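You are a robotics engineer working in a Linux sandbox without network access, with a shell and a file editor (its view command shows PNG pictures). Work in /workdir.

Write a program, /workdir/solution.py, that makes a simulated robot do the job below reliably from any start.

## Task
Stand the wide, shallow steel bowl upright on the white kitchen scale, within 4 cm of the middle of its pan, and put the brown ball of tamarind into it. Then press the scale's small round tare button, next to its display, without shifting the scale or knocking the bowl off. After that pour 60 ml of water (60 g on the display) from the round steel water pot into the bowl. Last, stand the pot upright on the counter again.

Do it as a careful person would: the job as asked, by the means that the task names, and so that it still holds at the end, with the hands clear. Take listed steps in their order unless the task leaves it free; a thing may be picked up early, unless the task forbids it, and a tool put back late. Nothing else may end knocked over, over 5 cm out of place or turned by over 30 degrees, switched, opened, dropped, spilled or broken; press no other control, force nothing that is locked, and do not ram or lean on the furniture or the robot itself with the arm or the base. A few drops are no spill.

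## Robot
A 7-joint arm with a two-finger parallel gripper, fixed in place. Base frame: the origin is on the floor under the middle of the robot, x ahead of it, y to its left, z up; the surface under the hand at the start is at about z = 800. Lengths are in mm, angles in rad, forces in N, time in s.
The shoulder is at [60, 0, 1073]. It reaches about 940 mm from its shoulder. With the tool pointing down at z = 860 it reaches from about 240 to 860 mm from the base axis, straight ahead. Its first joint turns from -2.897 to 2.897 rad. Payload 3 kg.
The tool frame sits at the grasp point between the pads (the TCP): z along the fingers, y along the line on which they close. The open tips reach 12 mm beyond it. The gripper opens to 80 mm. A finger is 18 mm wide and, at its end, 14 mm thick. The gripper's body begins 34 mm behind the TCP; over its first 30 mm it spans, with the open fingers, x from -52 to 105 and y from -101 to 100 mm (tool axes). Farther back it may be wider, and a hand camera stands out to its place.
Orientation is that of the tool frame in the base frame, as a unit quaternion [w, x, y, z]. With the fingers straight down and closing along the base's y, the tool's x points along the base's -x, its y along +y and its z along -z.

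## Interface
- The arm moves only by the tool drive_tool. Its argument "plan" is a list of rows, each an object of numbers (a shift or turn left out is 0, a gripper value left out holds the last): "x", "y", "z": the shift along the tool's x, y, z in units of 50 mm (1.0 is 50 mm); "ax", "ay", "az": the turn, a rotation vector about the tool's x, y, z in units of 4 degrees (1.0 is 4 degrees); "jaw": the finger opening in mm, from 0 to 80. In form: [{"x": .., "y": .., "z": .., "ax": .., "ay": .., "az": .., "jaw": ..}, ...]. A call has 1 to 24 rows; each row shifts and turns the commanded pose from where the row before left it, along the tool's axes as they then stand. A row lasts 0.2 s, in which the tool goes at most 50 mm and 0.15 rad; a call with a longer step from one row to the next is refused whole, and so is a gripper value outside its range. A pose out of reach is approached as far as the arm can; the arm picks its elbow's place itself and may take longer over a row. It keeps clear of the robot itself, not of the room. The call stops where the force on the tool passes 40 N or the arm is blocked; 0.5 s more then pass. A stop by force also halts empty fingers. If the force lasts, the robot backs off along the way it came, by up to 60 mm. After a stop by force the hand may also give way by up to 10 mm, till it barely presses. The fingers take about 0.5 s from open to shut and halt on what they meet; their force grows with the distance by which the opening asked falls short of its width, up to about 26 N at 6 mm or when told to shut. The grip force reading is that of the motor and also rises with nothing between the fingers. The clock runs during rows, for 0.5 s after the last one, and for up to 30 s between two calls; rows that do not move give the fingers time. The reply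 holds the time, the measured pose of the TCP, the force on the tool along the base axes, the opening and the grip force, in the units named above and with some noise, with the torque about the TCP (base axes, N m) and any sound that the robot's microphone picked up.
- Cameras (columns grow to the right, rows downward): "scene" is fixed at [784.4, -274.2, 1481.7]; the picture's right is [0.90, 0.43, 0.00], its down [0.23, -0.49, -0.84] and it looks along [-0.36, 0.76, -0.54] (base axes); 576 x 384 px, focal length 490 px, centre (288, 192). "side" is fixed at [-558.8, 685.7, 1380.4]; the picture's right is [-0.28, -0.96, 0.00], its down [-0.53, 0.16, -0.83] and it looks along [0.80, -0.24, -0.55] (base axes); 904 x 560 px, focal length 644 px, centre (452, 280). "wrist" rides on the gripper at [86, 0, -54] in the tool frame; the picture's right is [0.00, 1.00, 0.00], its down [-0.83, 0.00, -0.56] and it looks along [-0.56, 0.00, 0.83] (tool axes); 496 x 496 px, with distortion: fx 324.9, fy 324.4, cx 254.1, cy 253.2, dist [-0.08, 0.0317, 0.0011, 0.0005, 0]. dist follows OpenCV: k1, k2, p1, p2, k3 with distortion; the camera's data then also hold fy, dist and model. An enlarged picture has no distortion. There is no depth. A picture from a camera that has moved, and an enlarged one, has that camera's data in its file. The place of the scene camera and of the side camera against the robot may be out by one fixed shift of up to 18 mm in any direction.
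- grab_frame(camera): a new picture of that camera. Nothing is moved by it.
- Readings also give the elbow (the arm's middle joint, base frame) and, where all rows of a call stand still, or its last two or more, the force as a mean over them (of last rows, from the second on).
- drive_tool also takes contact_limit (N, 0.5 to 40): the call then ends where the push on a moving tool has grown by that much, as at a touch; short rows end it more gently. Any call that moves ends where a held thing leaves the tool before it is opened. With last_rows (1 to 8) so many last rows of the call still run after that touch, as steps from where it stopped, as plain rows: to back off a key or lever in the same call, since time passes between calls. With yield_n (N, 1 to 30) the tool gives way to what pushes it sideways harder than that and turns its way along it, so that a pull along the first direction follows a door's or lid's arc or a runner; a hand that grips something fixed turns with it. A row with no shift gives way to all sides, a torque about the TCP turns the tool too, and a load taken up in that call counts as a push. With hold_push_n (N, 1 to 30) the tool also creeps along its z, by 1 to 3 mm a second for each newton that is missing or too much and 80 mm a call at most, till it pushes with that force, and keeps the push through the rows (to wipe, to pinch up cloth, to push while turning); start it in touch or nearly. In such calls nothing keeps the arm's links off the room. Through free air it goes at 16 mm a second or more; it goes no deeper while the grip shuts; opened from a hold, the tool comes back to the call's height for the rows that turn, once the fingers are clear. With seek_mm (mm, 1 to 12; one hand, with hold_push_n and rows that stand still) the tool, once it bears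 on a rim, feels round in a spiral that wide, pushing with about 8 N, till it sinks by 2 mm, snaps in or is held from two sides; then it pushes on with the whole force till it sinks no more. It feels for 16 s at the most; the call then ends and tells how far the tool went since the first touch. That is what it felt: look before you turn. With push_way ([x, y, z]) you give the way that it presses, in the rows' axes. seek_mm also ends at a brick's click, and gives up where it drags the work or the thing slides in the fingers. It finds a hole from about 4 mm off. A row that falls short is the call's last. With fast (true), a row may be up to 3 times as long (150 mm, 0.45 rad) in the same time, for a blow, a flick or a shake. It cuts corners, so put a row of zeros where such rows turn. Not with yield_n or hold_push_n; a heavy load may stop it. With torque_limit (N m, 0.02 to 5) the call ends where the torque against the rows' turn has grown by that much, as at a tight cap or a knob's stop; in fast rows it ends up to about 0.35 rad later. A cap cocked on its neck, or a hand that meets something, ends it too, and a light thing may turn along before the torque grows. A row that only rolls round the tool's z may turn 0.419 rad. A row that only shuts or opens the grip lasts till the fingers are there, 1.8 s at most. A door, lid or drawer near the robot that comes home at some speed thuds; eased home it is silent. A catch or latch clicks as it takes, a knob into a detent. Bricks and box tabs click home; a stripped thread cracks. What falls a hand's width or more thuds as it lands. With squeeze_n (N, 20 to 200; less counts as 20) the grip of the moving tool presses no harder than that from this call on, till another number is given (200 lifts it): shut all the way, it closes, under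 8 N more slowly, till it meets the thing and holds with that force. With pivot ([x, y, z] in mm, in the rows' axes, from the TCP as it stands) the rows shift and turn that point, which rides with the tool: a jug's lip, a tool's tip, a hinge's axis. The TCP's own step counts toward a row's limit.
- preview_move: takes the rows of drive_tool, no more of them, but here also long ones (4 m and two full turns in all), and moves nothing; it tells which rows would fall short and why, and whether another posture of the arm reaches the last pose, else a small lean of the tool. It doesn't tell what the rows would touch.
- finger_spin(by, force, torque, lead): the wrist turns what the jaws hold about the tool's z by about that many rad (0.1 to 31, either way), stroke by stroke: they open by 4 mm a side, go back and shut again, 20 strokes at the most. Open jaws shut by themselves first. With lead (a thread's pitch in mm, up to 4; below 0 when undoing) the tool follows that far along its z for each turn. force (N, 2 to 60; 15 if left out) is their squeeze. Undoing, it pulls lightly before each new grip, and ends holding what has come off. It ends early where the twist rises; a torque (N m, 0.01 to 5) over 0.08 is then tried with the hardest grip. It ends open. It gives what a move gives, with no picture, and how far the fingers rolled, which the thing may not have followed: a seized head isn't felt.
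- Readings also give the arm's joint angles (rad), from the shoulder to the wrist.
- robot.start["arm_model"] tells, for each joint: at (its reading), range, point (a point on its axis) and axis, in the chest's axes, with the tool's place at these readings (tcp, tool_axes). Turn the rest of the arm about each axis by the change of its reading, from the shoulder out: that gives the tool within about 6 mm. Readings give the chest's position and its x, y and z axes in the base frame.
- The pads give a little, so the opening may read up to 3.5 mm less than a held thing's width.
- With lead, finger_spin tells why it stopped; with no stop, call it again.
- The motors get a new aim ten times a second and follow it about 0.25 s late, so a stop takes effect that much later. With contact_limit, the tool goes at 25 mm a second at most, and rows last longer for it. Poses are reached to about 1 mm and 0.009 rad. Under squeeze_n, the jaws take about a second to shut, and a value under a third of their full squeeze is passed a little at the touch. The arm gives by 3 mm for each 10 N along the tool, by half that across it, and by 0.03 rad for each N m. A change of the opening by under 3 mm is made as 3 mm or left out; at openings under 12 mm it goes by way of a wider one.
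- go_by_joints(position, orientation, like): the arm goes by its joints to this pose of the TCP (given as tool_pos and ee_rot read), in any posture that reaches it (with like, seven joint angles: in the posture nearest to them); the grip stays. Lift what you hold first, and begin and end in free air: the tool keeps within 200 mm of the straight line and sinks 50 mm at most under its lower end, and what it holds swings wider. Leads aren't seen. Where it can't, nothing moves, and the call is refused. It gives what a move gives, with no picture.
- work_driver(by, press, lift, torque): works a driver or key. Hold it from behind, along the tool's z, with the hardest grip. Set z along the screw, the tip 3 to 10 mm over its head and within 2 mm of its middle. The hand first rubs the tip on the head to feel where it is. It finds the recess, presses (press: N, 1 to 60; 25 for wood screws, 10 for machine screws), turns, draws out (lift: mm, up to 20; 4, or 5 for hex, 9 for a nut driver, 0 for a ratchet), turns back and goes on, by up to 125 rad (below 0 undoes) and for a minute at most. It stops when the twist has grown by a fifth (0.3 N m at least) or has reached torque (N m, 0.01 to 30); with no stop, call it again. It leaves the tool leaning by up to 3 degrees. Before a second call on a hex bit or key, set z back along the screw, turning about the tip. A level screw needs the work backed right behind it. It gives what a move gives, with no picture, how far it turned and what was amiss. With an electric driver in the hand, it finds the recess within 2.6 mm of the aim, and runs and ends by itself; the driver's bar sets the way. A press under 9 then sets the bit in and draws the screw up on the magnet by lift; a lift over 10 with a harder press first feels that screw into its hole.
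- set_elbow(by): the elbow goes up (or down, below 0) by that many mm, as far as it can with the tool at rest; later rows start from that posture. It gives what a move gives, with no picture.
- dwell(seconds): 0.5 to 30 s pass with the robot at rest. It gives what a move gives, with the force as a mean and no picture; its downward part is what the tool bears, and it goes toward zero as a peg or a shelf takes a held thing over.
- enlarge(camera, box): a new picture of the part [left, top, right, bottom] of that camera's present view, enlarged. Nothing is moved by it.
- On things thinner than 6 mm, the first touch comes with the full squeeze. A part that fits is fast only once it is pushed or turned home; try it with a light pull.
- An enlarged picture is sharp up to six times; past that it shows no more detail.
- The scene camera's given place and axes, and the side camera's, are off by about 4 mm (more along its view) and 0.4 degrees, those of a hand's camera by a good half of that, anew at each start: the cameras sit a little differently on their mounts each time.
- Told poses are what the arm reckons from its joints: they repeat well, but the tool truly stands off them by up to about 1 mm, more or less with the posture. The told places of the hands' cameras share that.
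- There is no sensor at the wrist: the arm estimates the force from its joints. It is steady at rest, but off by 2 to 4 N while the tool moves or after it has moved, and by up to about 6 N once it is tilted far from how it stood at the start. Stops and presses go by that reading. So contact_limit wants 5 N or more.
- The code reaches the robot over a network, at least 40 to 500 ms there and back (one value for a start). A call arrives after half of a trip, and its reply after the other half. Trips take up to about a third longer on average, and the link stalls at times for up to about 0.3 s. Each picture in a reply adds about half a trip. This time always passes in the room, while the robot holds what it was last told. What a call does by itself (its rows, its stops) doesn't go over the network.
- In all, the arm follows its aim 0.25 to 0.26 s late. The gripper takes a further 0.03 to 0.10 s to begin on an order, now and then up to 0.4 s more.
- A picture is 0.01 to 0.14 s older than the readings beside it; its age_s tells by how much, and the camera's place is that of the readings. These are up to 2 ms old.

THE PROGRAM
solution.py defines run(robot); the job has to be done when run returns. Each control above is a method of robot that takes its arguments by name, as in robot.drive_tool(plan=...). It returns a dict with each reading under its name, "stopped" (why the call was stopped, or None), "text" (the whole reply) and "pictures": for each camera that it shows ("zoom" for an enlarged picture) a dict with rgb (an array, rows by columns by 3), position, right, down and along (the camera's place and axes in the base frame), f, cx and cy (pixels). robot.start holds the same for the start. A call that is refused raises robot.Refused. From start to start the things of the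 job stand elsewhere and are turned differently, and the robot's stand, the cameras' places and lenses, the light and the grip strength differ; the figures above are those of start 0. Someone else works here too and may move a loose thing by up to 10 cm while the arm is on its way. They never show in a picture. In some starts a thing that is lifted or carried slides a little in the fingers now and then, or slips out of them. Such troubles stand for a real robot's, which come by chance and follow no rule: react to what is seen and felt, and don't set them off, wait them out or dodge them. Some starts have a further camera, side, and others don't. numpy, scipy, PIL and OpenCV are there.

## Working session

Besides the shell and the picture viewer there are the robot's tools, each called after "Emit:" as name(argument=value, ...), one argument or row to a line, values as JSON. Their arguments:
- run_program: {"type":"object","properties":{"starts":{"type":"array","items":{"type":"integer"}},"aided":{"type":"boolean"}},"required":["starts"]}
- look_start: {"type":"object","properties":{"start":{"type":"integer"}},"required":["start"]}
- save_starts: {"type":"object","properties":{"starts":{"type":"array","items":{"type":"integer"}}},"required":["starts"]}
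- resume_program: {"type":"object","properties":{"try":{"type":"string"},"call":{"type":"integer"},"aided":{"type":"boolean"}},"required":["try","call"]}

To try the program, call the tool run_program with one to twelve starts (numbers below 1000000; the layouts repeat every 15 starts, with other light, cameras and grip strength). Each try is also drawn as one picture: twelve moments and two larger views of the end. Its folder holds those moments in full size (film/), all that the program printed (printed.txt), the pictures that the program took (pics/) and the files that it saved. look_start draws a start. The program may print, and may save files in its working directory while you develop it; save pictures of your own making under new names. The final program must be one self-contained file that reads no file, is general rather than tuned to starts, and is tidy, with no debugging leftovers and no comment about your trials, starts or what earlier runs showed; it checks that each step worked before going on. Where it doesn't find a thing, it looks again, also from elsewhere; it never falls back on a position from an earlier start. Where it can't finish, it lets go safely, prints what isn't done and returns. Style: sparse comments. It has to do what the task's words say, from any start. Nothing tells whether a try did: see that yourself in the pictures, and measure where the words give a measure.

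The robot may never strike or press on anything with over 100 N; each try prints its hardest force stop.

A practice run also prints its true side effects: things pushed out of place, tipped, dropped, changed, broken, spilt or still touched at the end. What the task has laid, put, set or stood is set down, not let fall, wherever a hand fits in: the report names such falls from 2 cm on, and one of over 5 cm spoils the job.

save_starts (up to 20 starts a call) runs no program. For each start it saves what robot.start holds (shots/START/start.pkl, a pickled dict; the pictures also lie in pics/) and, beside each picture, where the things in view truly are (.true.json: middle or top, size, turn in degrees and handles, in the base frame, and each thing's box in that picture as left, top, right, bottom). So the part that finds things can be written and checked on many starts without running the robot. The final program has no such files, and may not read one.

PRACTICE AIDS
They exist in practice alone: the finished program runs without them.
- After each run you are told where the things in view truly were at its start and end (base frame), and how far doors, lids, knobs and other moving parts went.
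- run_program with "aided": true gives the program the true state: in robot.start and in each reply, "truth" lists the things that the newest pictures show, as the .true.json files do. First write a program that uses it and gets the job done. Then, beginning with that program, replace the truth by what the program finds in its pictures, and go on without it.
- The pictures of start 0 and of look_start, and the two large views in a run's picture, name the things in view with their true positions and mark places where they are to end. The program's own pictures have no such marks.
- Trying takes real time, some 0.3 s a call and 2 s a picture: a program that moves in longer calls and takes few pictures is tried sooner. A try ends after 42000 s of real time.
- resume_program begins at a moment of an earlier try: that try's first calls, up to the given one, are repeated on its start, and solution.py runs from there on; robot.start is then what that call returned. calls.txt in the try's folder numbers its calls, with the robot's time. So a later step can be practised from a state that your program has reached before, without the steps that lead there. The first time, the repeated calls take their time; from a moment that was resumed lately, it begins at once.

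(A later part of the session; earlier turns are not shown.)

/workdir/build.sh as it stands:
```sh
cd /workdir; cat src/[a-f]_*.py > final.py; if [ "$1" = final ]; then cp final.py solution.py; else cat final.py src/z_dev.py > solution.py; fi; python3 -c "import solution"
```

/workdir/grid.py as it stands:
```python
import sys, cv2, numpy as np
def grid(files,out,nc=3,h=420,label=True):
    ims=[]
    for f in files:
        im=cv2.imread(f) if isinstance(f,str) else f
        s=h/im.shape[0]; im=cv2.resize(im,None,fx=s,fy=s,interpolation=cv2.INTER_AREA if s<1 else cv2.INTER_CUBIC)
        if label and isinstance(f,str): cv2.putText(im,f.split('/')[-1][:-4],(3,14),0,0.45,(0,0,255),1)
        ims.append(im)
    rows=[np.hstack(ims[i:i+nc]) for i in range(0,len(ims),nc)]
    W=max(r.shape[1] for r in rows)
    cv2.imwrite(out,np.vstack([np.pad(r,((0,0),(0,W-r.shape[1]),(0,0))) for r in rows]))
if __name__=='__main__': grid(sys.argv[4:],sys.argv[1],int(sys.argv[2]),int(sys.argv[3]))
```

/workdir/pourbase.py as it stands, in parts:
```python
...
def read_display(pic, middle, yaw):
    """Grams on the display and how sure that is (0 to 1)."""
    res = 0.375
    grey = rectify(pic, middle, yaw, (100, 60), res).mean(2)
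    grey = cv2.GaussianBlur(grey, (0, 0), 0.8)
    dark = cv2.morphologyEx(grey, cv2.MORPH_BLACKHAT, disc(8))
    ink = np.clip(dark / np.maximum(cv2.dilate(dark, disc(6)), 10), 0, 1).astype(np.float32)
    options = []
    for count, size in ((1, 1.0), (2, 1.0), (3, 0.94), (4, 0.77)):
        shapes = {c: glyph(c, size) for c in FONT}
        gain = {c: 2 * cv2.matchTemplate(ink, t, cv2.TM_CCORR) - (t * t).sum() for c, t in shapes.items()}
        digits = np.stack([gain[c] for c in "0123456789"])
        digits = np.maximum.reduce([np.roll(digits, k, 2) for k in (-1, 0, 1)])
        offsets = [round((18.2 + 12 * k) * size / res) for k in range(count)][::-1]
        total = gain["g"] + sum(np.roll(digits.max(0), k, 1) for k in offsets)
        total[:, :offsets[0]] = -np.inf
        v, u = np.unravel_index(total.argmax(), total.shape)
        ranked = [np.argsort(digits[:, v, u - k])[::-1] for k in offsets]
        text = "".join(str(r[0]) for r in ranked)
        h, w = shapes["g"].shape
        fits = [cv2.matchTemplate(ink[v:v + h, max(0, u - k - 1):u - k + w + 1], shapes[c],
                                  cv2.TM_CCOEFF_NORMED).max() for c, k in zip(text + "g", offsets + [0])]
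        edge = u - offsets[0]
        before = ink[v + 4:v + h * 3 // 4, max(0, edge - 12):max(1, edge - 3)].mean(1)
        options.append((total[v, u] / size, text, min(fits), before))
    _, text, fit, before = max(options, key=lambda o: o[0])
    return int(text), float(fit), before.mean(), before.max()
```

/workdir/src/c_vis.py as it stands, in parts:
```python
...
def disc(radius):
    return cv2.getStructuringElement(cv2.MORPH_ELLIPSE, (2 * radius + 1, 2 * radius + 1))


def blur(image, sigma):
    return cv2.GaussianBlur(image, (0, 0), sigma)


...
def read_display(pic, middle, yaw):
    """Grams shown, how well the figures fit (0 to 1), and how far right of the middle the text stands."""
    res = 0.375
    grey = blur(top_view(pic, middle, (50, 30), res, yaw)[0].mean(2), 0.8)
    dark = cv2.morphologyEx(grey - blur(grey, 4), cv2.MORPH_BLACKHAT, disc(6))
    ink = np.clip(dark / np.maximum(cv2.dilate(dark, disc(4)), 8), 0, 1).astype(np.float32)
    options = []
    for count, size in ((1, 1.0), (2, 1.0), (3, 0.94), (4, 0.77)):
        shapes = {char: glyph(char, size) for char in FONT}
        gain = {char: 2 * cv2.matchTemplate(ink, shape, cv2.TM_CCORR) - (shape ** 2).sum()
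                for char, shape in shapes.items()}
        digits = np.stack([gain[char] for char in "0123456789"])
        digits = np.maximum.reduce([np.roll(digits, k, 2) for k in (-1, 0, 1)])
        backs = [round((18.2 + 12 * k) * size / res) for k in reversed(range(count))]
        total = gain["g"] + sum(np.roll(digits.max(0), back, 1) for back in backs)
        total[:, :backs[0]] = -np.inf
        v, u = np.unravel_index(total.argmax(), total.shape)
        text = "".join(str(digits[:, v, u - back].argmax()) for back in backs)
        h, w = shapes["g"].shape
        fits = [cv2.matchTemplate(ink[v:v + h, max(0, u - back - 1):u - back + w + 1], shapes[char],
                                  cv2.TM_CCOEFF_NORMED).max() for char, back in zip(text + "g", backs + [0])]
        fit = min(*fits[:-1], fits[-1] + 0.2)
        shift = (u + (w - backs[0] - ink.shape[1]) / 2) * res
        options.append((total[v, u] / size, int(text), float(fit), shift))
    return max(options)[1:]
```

```bash
cd /workdir && cat src/f_job.py src/z_dev.py
```

```text
# Grasps

def bowl_grasp(foot, out, hand):
    """A pinch on the wall, on the side that out points to."""
    return foot + out * BOWL_WALL + UP * (BOWL_HEIGHT - 11), tool_axes(leaning(-out, 8 * DEG), out * hand)


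def pot_grasp(foot, spout, hand):
    """A pinch along the flared rim, across from the side that is to pour."""
    return foot - spout * 33 + UP * (POT_HEIGHT - 8.2), tool_axes(leaning(spout, 22 * DEG), spout * hand)


def pouring(bowl, spout, hand, tilt, inset=20.0, clear=10.0):
    """The pose that tilts the pot with its lip over the bowl, as low as the bowl's rim allows."""
    tip, lip = rot(np.cross(UP, spout) * tilt * DEG), spout * POT_RIM + UP * POT_HEIGHT
    z, angle = np.meshgrid(np.linspace(0, POT_HEIGHT, 108), np.linspace(0, 2 * np.pi, 72))
    radius = np.interp(z, POT_PROFILE[:, 1], POT_PROFILE[:, 0])
    wall = np.stack([radius * np.cos(angle), radius * np.sin(angle), z], -1).reshape(-1, 3)
    wall = (wall - lip) @ tip.T - spout * inset
    beside = np.maximum(0, np.abs(np.hypot(wall[:, 0], wall[:, 1]) - (BOWL_RIM - 4)) - 4)
    near = beside < clear
    height = BOWL_HEIGHT + (np.sqrt(clear ** 2 - beside[near] ** 2) - wall[near, 2]).max()
    p, r = pot_grasp(-lip, spout, hand)
    return bowl - spout * inset + UP * height + tip @ p, tip @ r


def turn_between(a, b):
    return np.linalg.norm(rotvec(a[1].T @ b[1]))


def swung(vector, start, end):
    """A direction carried round the shoulder from one place to another."""
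    return rot(UP * (bearing(end - SHOULDER) - bearing(start - SHOULDER))) @ vector


class Job:
    def __init__(self, robot):
        self.robot = robot
        self.arm = Arm(robot)
        self.eyes = Eyes(robot, self.arm)
        self.where, self.leads = {}, {}
        self.yaw = self.outline = self.held = self.tipping = None
        self.tilt = 0.0
        self.pressed = self.poured = False
        self.todo = ["stand the bowl on the scale", "put the tamarind in", "tare", "pour the water",
                     "stand the pot back"]

    # Finding things

    def on_scale(self, spot):
        return self.where["scale"] + UP * SCALE_SIZE[2] + rot(UP * self.yaw) @ [*spot, 0]

    def off_scale(self, points):
        """Level distance from the scale's edge, negative above it."""
        local = (points - self.where["scale"]) @ rot(UP * self.yaw)
        return (np.abs(local[..., :2]) - np.divide(SCALE_SIZE[:2], 2)).max(-1)

    def survey(self, around, angles):
        """Pictures from high up, at some bearings either side of a place."""
        middle = bearing(around - SHOULDER)
        bearings = np.clip(middle + np.array(angles) * DEG, -125 * DEG, 125 * DEG)
        pics = []
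        for angle in bearings if bearing(self.arm.pose[0] - SHOULDER) < middle else bearings[::-1]:
            out = heading(angle)
            self.arm.travel((SHOULDER + out * 440 + UP * (COUNTER + 380), tool_axes(-UP, np.cross(UP, out))), 80)
            pics.append(self.eyes.grab())
        return pics + [self.eyes.grab(camera) for camera in self.eyes.fixed]

    def look_round(self):
        pics = list(self.eyes.first.values())
        around = (likely_places("scale", pics) + [self.arm.pose[0]])[0]
        pics += self.survey(around, (-35, 0, 30))
        for name in ("scale", *BULK):
            self.leads[name] = likely_places(name, pics)
            if self.leads[name]:
                self.where[name] = self.leads[name].pop(0)

    def guesses(self, name):
        """Places to look for a thing: where it was, then what new views suggest."""
        around = self.where.get(name, self.where.get("scale", self.arm.pose[0]))
        if name in self.where:
            yield around
        for angles in ((0,), (-20, 20), (-70, -35, 0, 35, 70)):
            yield from likely_places(name, self.survey(around, angles), 2)
        yield from self.leads[name]
        raise Failed(f"the {name} was not found")

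    def spot(self, name, pic, guess, slack, least=0.45):
        """Updates where a thing stands, if the picture shows it within slack of the guess."""
        foot = None
        if name == "scale":
            yaws = np.arange(0, 360, 6) * DEG
            score, top, yaw = fit_scale(pic, at_height(guess, COUNTER + SCALE_SIZE[2]), slack, yaws)
            if score > least:
                foot, self.yaw = at_height(top, COUNTER), yaw
        elif name == "tamarind":
            for floor in (COUNTER, COUNTER + SCALE_SIZE[2]):
                for _, middle, outline in find_lumps(pic, at_height(guess, floor + 15), slack + 60, 1.0):
                    if foot is None and apart(middle, guess) < slack and (floor > COUNTER) == (self.off_scale(middle) < 0):
                        foot, self.outline = at_height(middle, floor), outline
        else:
            radius, height = RIMS[name]
            for floor in (COUNTER, COUNTER + SCALE_SIZE[2]):
                score, rim = fit_rim(pic, at_height(guess, floor + height), radius, slack)
                if score > least and (floor > COUNTER) == (self.off_scale(rim) < 0):
                    foot, least = rim - UP * height, score
        if foot is not None:
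            self.where[name] = foot
        return foot is not None

    def still_there(self, name):
        """Whether a thing, which the hand may partly hide, stands where it was seen."""
        place = self.where[name]
        seen = self.spot(name, self.eyes.grab(), place, 25, 0.2) and apart(self.where[name], place) < 8
        self.where[name] = place
        return seen

    def inspect(self):
        """Looks at the scale from above its display."""
        for guess in self.guesses("scale"):
            for _ in range(3):
                ahead = unit(flat(guess - SHOULDER)) if self.yaw is None else heading(self.yaw + np.pi / 2)
                pose = at_height(guess - ahead * 60, COUNTER + 230), tool_axes(-UP, np.cross(UP, ahead))
                self.arm.travel(pose, 80)
                pic = self.eyes.grab()
                if not self.spot("scale", pic, guess, 130):
                    break
                if apart(self.where["scale"], guess) < 25 and ahead @ heading(self.yaw + np.pi / 2) > 0.9:
                    self.eyes.calibrate(self.on_scale((0, 0)), self.yaw)
                    return pic
                guess = self.where["scale"]

    def weigh(self):
        return self.eyes.grams(self.on_scale(DISPLAY), self.yaw)

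    # Handling things

    def clearance(self, pose, points=HAND):
        points = pose[0] + points @ pose[1].T
        gaps = [points[:, 2] - COUNTER, np.maximum(self.off_scale(points), points[:, 2] - COUNTER - SCALE_SIZE[2])]
        for name in RIMS:
            if name in self.where:
                x, y, z = (points - self.where[name]).T
                gaps.append(np.maximum(np.hypot(x, y) - BULK[name][0], z - BULK[name][1]))
        return np.min(gaps)

    def choose(self, options, what):
        """Of (cost, poses, ...) options, the cheapest that the arm can go through with the hand clear."""
        best, best_merit = None, 0
        for option in sorted(options, key=lambda option: option[0]):
            merit = min(self.clearance(pose) for pose in option[1]) / 8
            if merit > best_merit:
                merit = min(merit, self.arm.route(option[1])[0] / 0.15)
            if merit >= 1:
                return option[1:]
            if merit > best_merit:
                best, best_merit = option[1:], merit
        if best is None:
            raise Failed(f"the hand cannot get at the {what}")
        return best

    def close_in(self, name, planner, opening):
        """Brings the open hand to the planner's grasp, watching the thing on the way. None if it met something."""
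        for guess in self.guesses(name):
            self.where[name] = guess
            for _ in range(4):
                self.arm.travel(planner()[0][0], opening)
                if not self.spot(name, self.eyes.grab(), self.where[name], 130):
                    break
                plan = planner()
                hover, near, grasp = plan[0][:3]
                if apart(hover[0], self.arm.pose[0]) > 20 or turn_between(hover, self.arm.pose) > 0.3:
                    continue
                if not self.arm.move(near):
                    return None
                if self.still_there(name):
                    return plan if self.arm.move(grasp, 10, contact_limit=12) else None

    def holds(self):
        if self.held == "tamarind":
            kept = self.arm.squeeze > 1.0 and self.arm.gap > 20
        else:
            kept = 1.2 < self.arm.gap < 10
        if not kept:
            self.where[self.held] = at_height(self.arm.pose[0], COUNTER)
            self.held = None
        return kept

    def carry(self, pose, pace=0.6):
        """Takes the held thing to a pose. False if it has left the fingers."""
        for _ in range(3):
            arrived = self.arm.drive(arc(self.arm.pose, pose, pace=pace, ease=True))
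            if not self.holds():
                return False
            if arrived and self.arm.is_at(pose):
                return True
        raise Failed(f"the {self.held} cannot be carried on ({self.arm.stopped})")

    def headroom(self, start, end, name):
        """How high above the counter a thing has to be carried from one place to another."""
        room = 48.0
        for p, _ in arc((start, np.eye(3)), (end, np.eye(3)), pace=0.5):
            for other in RIMS:
                foot = self.where.get(other)
                if other != name and foot is not None and apart(p, foot) < BULK[name][0] + BULK[other][0] + 25:
                    room = max(room, foot[2] + BULK[other][1] + 15 - COUNTER)
        return room

    def set_down(self, pose):
        """Lowers the held thing till it stands, at about the pose, and lets go."""
        self.arm.move(raised(pose, 14), 8, contact_limit=8)
        heights = []
        for _ in range(3):
            if not self.holds():
                break
            self.arm.move(raised(pose, -26), 2, contact_limit=6)
            heights.append(self.arm.pose[0][2])
            if heights[-1] < pose[0][2] + 4 or np.ptp(heights[-2:]) < 1.5 < len(heights):
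                break
        self.let_go()

    def let_go(self):
        self.arm.grip(self.arm.gap + 6 if self.arm.gap > 20 else 28)
        self.held = None
        self.arm.move(drawn_back(self.arm.pose, 50), 12)

    def follow_scale(self):
        """Checks with the hand full that the scale lies where it did. True if it does."""
        top = self.on_scale((0, 0))
        pics = [self.eyes.grab(camera) for camera in ["wrist", *self.eyes.shifts]]
        yaws = self.yaw + np.arange(-40, 41, 4) * DEG
        total = 0
        for pic in pics:
            maps, places = scale_maps(pic, top, 290, 4.0, yaws)
            total = total + np.maximum(maps, 0) ** 2
        distance = np.linalg.norm(places - top, axis=2)
        total *= distance < 130
        best = total.max((1, 2)).argmax()
        score, centre = peak(total[best], places)
        if score < 0.2 or score < 1.5 * total[len(yaws) // 2][distance < 10].max():
            return True
        self.where["scale"], self.yaw = at_height(centre, COUNTER), yaws[best]
        return False

    # The steps

    def plan_bowl(self):
        foot, pan = self.where["bowl"], self.on_scale(PAN)
        options = []
        for angle in np.arange(0, 360, 20) * DEG:
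            for hand in (1, -1):
                out = heading(angle)
                grasp, place = bowl_grasp(foot, out, hand), bowl_grasp(pan, swung(out, foot, pan), hand)
                cost = turn_between(grasp, self.arm.pose) + grasp[1][:, 0] @ unit(flat(foot - SHOULDER))
                options.append((cost, [raised(grasp, 130), raised(grasp, 40), grasp, place]))
        return self.choose(options, "bowl")

    def move_bowl(self):
        plan = self.close_in("bowl", self.plan_bowl, 40)
        if plan is None:
            return
        grasp, place = plan[0][2:]
        foot, pan = self.where["bowl"], self.on_scale(PAN)
        self.arm.grip(0)
        self.held = "bowl"
        level = COUNTER + self.headroom(foot, pan, "bowl")
        if not (self.holds() and self.carry(raised(grasp, level - foot[2]))):
            return self.let_go()
        for _ in range(3):
            place, pan = (place[0] + self.on_scale(PAN) - pan, place[1]), self.on_scale(PAN)
            if not self.carry(raised(place, level - pan[2])):
                return self.let_go()
            if self.follow_scale():
                break
        self.where["bowl"] = pan
        self.set_down(place)

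    def plan_tamarind(self):
        foot, bowl = self.where["tamarind"], self.where["bowl"]
        options = []
        for angle in np.arange(0, 360, 15) * DEG:
            across = heading(angle)
            span = np.array([-22, 22]) if self.outline is None else self.outline @ across
            middle = foot + across * (span.max() + span.min()) / 2
            drop = bowl + UP * 34, tool_axes(-UP, swung(across, foot, bowl))
            for lean in (0, 12, 22, 32):
                axes = tool_axes(leaning(np.cross(UP, across), lean * DEG), across)
                grasp = middle + UP * 12 - axes[:, 2] * 9, axes
                if self.clearance(grasp, OPEN_FINGERS) > 1:
                    cost = np.ptp(span) + lean / 4 + turn_between(grasp, self.arm.pose)
                    poses = [drawn_back(grasp, 140), drawn_back(grasp, 50), grasp, raised(grasp, 95),
                             raised(drop, 65), drop]
                    options.append((cost, poses, np.ptp(span)))
        return self.choose(options, "tamarind")

    def pinch(self, width):
        """Closes by small steps to a light grip. Gives the opening at which the fingers touch."""
        for opening in np.arange(width + 5, max(width - 18, 20), -1.2):
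            # the jaws make no step under 3 mm, so each goes by way of a wider opening
            self.arm.grip(opening + 4.4, opening)
            if self.arm.squeeze > 3:
                return opening + self.arm.squeeze / 2
        return None

    def move_tamarind(self):
        plan = self.close_in("tamarind", self.plan_tamarind, 70)
        touch = plan and self.pinch(plan[1])
        if not touch:
            return
        self.held = "tamarind"
        lifted, above, drop = plan[0][3:]
        bowl = self.where["bowl"]
        if not self.carry(lifted):
            return self.let_go()
        for _ in range(3):
            shift = flat(self.where["bowl"] - bowl)
            if not self.carry((above[0] + shift, above[1])):
                return self.let_go()
            if self.still_there("bowl") or not self.spot("bowl", self.eyes.grab(), self.where["bowl"], 130, 0.35):
                break
        # the fingers thicken upward, so a wide grip has to stay higher to open inside the bowl
        height = drop[0][2] + np.clip(3 * (touch - 46), 0, 9)
        self.arm.move((at_height(self.where["bowl"], height), drop[1]), 10, contact_limit=8)
        self.arm.grip(touch + 2.5)
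        self.held = None
        self.arm.rise(height + 70, 12)

    def has_tamarind(self, pic):
        view = blur(top_view(pic, self.where["bowl"] + UP * 22, 40, 1.0)[0], 1.5)
        grey, red = view.mean(2), redness(view)
        dark = grey < 0.6 * np.percentile(grey, 85)
        return (dark & (red > np.median(red[~dark]) + 0.03)).sum() > 300

    def press_tare(self):
        button = self.on_scale(BUTTON) + UP * 3
        away = unit(flat(button - self.where["bowl"]))
        options = []
        for turn in (0, 20, -20, 40, -40):
            out = rot(UP * turn * DEG) @ away
            axes = tool_axes(leaning(-out, 13 * DEG), np.cross(out, UP))
            touch = button - out * 3 - axes[:, 2] * 12, axes
            options.append((abs(turn), [raised(touch, 110), raised(touch, 14), touch]))
        hover, near, touch = self.choose(options, "tare button")[0]
        self.arm.travel(hover, 0)
        if self.follow_scale() and self.arm.move(near, 20):
            self.arm.move(raised(touch, -7), 1.5, contact_limit=7)
            self.pressed = True
        self.arm.move(hover, 20)

    def plan_pot(self):
        foot, bowl = self.where["pot"], self.where["bowl"]
        # the hand leans toward the robot and the scale, where the counter is known to be free
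        outward = unit(unit(flat(foot - SHOULDER)) + unit(flat(foot - bowl)))
        options = []
        for hand in (1, -1):
            for aside in (30, 40):
                # from this side the wrist camera sees the display past the pot
                spout = heading(self.yaw + (90 + hand * aside) * DEG)
                pour = [pouring(bowl, spout, hand, tilt) for tilt in (0, 45, 80)]
                for angle in np.arange(0, 360, 15) * DEG:
                    grasp = pot_grasp(foot, heading(angle), hand)
                    turn = turn_between(grasp, pour[0])
                    cost = 0.5 * turn - heading(angle) @ outward + (aside - 30) / 10 + 0.1 * turn_between(grasp, self.arm.pose)
                    poses = [drawn_back(grasp, 110), drawn_back(grasp, 40), grasp, raised(grasp, 90), *pour]
                    if turn < 2.6:
                        options.append((cost, poses, angle, hand, spout))
        return self.choose(options, "pot")

    def take_pot(self):
        plan = self.close_in("pot", self.plan_pot, 30)
        if plan is None:
            return None
        _, angle, hand, spout = plan
        # a grip that stays wider than the wall is thick sits askew, so try beside it
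        for turn in (0, 20, -12):
            grasp = pot_grasp(self.where["pot"], heading(angle + turn * DEG), hand)
            if turn:
                self.arm.grip(24)
                self.arm.move(grasp, 5)
            self.arm.grip(0)
            if self.arm.gap < 4.3:
                break
        self.held = "pot"
        return grasp, spout, hand

    def add_water(self):
        taken = self.take_pot()
        if taken is None:
            return
        self.pot_home, spout, hand = taken
        foot = self.where["pot"]
        level = self.where["bowl"][2] + BOWL_HEIGHT + 22
        if not (self.holds() and self.carry(raised(self.pot_home, level - foot[2]), 0.4)):
            return self.let_go()
        start = pouring(self.where["bowl"], spout, hand, 0)
        if not self.carry(raised(start, 12), 0.4):
            return self.let_go()
        bowl = self.where["bowl"]
        if self.follow_scale() and self.still_there("bowl"):
            self.tipping = lambda tilt: pouring(bowl, spout, hand, tilt)
            if self.carry(start, 0.4):
                self.pour()
        self.return_pot()

    def tip(self, *legs):
        """Tilts the pot through legs of (degrees, rows)."""
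        origin, tilts = self.tipping(self.tilt), []
        for end, rows in legs:
            tilts += list(np.linspace(self.tilt, end, rows + 1)[1:])
            self.tilt = end
        if not self.arm.drive([self.tipping(tilt) for tilt in tilts], origin) or not self.holds():
            raise Failed(f"the pour was cut short ({self.arm.stopped})")

    def settled_grams(self, wait):
        readings = []
        for _ in range(5):
            self.robot.dwell(seconds=wait)
            grams = self.weigh()
            if grams is not None:
                readings.append(grams)
                if len(readings) > 1 and abs(readings[-1] - readings[-2]) <= 1:
                    return grams
        raise Failed("the display cannot be read")

    def pour(self):
        self.tip((39, 13), (43, 2), (45, 3))
        before = grams = self.settled_grams(0.5)
        enough = min(15, (WATER - before) / 4)
        step = 2.5 if before < 20 else 0.7
        self.poured = True
        while grams is not None and grams - before < enough:
            if self.tilt > 88:
                raise Failed("the pot gives no more water")
            self.tip((self.tilt + step, 3))
            grams = self.weigh()
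        top = self.tilt
        self.tip((top - 7, 6))
        grams = self.settled_grams(3)
        # the display lags behind running water, so the rest goes in by doses
        while grams < WATER - 1:
            if top > 88:
                raise Failed("the pot gives no more water")
            missing = WATER - grams
            top += np.clip((missing - 4) / 18, 0.1, 1.3)
            self.tip((top, 5), (top, 5), (top - 7, 5))
            grams = self.settled_grams(2.5)

    def return_pot(self):
        if self.held != "pot":
            return self.let_go()
        if self.tilt > 0:
            self.tip((0, int(self.tilt / 3) + 1))
        level = max(self.arm.pose[0][2] + 12 * (self.tipping is not None), self.pot_home[0][2] + 60)
        self.tipping = None
        above = at_height(self.pot_home[0], level), self.pot_home[1]
        if not (self.carry((at_height(self.arm.pose[0], level), self.arm.pose[1]), 0.4) and self.carry(above, 0.4)):
            return self.let_go()
        self.set_down(self.pot_home)
        self.arm.move(drawn_back(self.arm.pose, 60))

    def pot_stands(self):
        if self.spot("pot", self.eyes.grab(), self.where["pot"], 130):
            return True
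        for guess in self.guesses("pot"):
            self.where["pot"] = guess
            self.arm.travel(self.plan_pot()[0][0], 30)
            if self.spot("pot", self.eyes.grab(), guess, 130):
                return True

    def next_step(self):
        """Looks at the scale and gives the first step that is still to do."""
        pic = self.inspect()
        pan = self.on_scale(PAN)
        if not (self.spot("bowl", pic, pan, 130) and apart(self.where["bowl"], pan) < 25
                and self.where["bowl"][2] > COUNTER + 5):
            return 0
        if not (self.pressed or self.has_tamarind(pic)):
            return 1
        grams = self.settled_grams(1)
        if not self.poured and not (self.pressed and grams <= 1):
            return 2
        if grams > WATER + 5:
            print(f"Too much water: the display shows {grams} g.")
        return 3 if grams < WATER - 3 else None

    def do(self):
        self.look_round()
        steps = [self.move_bowl, self.move_tamarind, self.press_tare, self.add_water]
        tries = [0] * len(steps)
        while True:
            self.step = self.next_step()
            if self.step is None:
                return
            tries[self.step] += 1
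            if tries[self.step] > 5:
                raise Failed("it did not work in five tries")
            steps[self.step]()
            if self.step == 3:
                self.pot_stands()


def run(robot):
    job = Job(robot)
    try:
        job.do()
    except (Failed, robot.Refused) as trouble:
        print("Not done:", trouble)

# ---- development hooks ----
import pickle as _pk, time as _time
np.set_printoptions(precision=1, suppress=True, linewidth=200)
_T = {}; _N = [0]; _NAMES = {"bowl": "steel small bowl", "pot": "steel water pot", "tamarind": "tamarind pulp", "scale": "kitchen scale"}
_now = [0]; _last = [None]
def LOG(*a): print(f"{_now[0]:6.1f}", *a, file=open("log.txt", "a"))
def _r(v): return np.round(np.asarray(v, float), 2).tolist() if v is not None else None
class _Spy:
    def __init__(s, r): s._r = r; s.start = r.start; s.Refused = r.Refused; s._see(r.start, "start"); s.calls = 0
    def _see(s, rep, name):
        for t in rep.get("truth", []): _T[t["name"]] = t
        _now[0] = rep.get("time", _now[0])
        for cam, pic in rep.get("pictures", {}).items():
            _N[0] += 1; _last[0] = f"p{_N[0]:03d}_{cam}"
            _pk.dump({**pic, "truth": dict(_T)}, open(_last[0] + ".pkl", "wb"))
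    def __getattr__(s, name):
        def call(**kw):
            s.calls += 1
            try: rep = getattr(s._r, name)(**kw)
            except s.Refused as e: LOG("REFUSED", name, e); raise
            s._see(rep, name)
            if name in ("drive_tool", "go_by_joints"):
                heard = [l for l in rep["text"].split("\n") if "heard" in l]
                LOG(f"  #{s.calls}", name[:5], len(kw.get("plan", [])), np.array(rep["tool_pos"]), "gap", rep["finger_gap"], rep["finger_force"], "F", rep["ft_force"], "q", np.array(rep["joint angles"]), ("STOP " + rep["stopped"]) if rep["stopped"] else "", *heard)
            return rep
        return call
def _wrap(owner, name, show):
    f = owner[name] if isinstance(owner, dict) else getattr(owner, name)
    def g(*a, **k):
        out = f(*a, **k); show(out, *a); return out
    owner.__setitem__(name, g) if isinstance(owner, dict) else setattr(owner, name, g)
def _err(name, p):
    t = _T.get(_NAMES[name]); return "" if t is None or p is None else f"err {(np.array(p) - t['centre'])[:2]}"
_wrap(globals(), "fit_rim", lambda o, pic, g, r, sl: LOG("    rim", _last[0], r, round(o[0], 2), o[1]))
_wrap(globals(), "fit_scale", lambda o, *a: LOG("    fit_scale", _last[0], round(o[0], 2), o[1], round(o[2] / DEG, 1)))
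_wrap(globals(), "read_display", lambda o, *a: LOG("    read", _last[0], _r(o)))
_wrap(globals(), "likely_places", lambda o, n, *a: LOG("likely", n, [p[:2] for p in o], _err(n, o[0]) if o else ""))
_wrap(Job, "spot", lambda o, s, n, *a: LOG("spot", n, _last[0], o, s.where.get(n), _err(n, s.where.get(n))))
_wrap(Job, "next_step", lambda o, s: LOG("NEXT", o))
_wrap(Job, "follow_scale", lambda o, s: LOG("follow", o))
_wrap(Job, "has_tamarind", lambda o, *a: LOG("has_tamarind", o))
_wrap(Job, "pinch", lambda o, s, w: LOG("pinch", round(w, 1), o))
_wrap(Job, "tip", lambda o, s, *l: LOG("tip", _r([x[0] for x in l])))
_wrap(Job, "settled_grams", lambda o, *a: LOG("GRAMS", o))
_run = run
def run(robot):
    try: _run(_Spy(robot))
    except Exception:
        import traceback; LOG(traceback.format_exc()); raise
```

```bash
cd /workdir; ls; ls runs
```

```text
build.sh
exp_pour.py
exp_pour2.py
exp_pour3.py
exp_wait.py
final.py
font.txt
glyphs.pkl
glyphs.py
grid.py
layouts.py
lib0.py
lib1.py
mk.sh
mkfont.py
mont.py
ocr2.py
ocr_part.py
ocrtest.py
ortho.py
pics
pl.py
pourbase.py
pourlib.py
prof.py
pv.py
rect.py
room.py
runs
shots
solution.py
src
start0
summ.py
t.py
v
vis.py
002_start0
003_start0
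004_start0
005_start0
006_start0
007_start0
008_start0
009_start0
009_start1
009_start15
009_start16
009_start2
009_start3
009_start30
009_start4
009_start5
009_start6
009_start7
009_start8
010_start0
011_start0
012_start0
013_start0
014_start0
015_start1
015_start10
015_start2
015_start3
016_start10
017_start10
```

```bash
cd /workdir && python3 - <<'E'
s=open('src/c_vis.py').read()
s=s.replace("""    dark = cv2.morphologyEx(grey - blur(grey, 4), cv2.MORPH_BLACKHAT, disc(6))
    ink = np.clip(dark / np.maximum(cv2.dilate(dark, disc(4)), 8), 0, 1).astype(np.float32)
""","""    dark = cv2.morphologyEx(grey, cv2.MORPH_BLACKHAT, disc(8))
    ink = np.clip(dark / np.maximum(cv2.dilate(dark, disc(6)), 10), 0, 1).astype(np.float32)
""")
open('src/c_vis.py','w').write(s)
E
sh build.sh; cat pl.py; python3 pl.py '015_*' | cut -c1-900; cat ocr2.py; cat pv.py
```

```text
import sys,re,glob
for run in sys.argv[1:]:
  for d in sorted(glob.glob(f'/workdir/runs/{run}')):
    out=[]; on=False
    for l in open(d+'/log.txt'):
        if ' tip ' in l: on=True; t=eval(l.split('tip')[1]); out.append(f'|{max(t):.1f}' if len(t)>1 or 1 else '')
        elif on and ' read ' in l:
            v=eval(l[l.index('['):]); out.append(f'{v[0]:.0f}' + ('' if v[1]>0.75 and v[2]<4.5 else f'({v[1]:.2f},{v[2]:.0f},{l.split()[2][1:4]})'))
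        elif on and 'NEXT' in l: out.append('NEXT'+l.split()[-1])
    s=' '.join(out); s=re.sub(r'(\|\d+\.\d 0 )+(\|\d+\.\d 0 )',r'..\2',s)
    print(d.split('/')[-1],s)
015_start1 |45.0 0 0 ..|57.5 0 |60.0 5 |62.5 28 |55.5 26 27 |63.8 30 28 29 |65.1 33 40 40 |66.0 50 50 |66.3 57 57 |66.4 61 61 |0.0 61 61 NEXTNone
015_start10 |45.0 0(0.74,1,041) 7(-0.35,2,042) 0 0(0.73,1,044) 7(-0.35,2,045) 0 ..|62.5 0 |65.0 14 |67.5 35 |60.5 29 27 29 28 |68.8 33 34 |70.0 44 45 |70.6 51 51 |70.9 56 55 |71.0 59 58 |71.1 67 67 |0.0 67 67 NEXTNone
015_start2 |45.0 0 0 ..|65.0 0 |67.5 20 |60.5 22 20 12 7 0
015_start3 |45.0 0 0 |47.5 0 |50.0 3(0.69,-1,042) 3(0.56,5,043) 0 |52.5 0(0.75,-1,045) 0(0.67,5,046) 0 ..|60.0 0 |62.5 18 |55.5 18 7 5 2 0
import sys,glob,re,pickle; from final import *; import final
def cases(pat):
    for d in sorted(glob.glob(pat)):
        yaw=None
        for l in open(d+'/log.txt'):
            if 'fit_scale' in l and 'wrist' in l:
                m=re.search(r'\[(.*)\] (\S+)',l); c=np.array(m.group(1).split(),float); yaw=float(m.group(2))*DEG
            if ' read ' in l:
                p=pickle.load(open(d+'/'+l.split()[2]+'.pkl','rb')); yield d[5:]+':'+l.split()[2][1:4],p,c+rot(UP*yaw)@[0,-86,0],yaw,eval(l[l.index('['):])
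if __name__=='__main__':
    fits=[]
    for n,p,c,yaw,old in cases(sys.argv[1]):
        new=read_display(p,c,yaw); fits.append(new[1])
        if new[0]!=old[0] or min(new[1],old[1])<0.86: print(n,old,np.round(new,2))
    print(len(fits),np.percentile(fits,[10,50,90]).round(2))
import sys,pickle,cv2,glob
from grid import grid
def P(run,n): return pickle.load(open(glob.glob(f'/workdir/runs/{run}*/p{int(n):03d}_*.pkl')[0],'rb'))
if __name__=='__main__':
    ims=[]
    for a in sys.argv[3:]:
        if '_' in a or a.endswith('.png'): run=a; continue
        im=P(run,a)['rgb'][:,:,::-1].copy(); cv2.putText(im,f'{run[4:]}:{a}',(3,20),0,0.7,(0,0,255),2); ims.append(im)
    grid(ims,'v/a.png',int(sys.argv[1]),int(sys.argv[2]))
```

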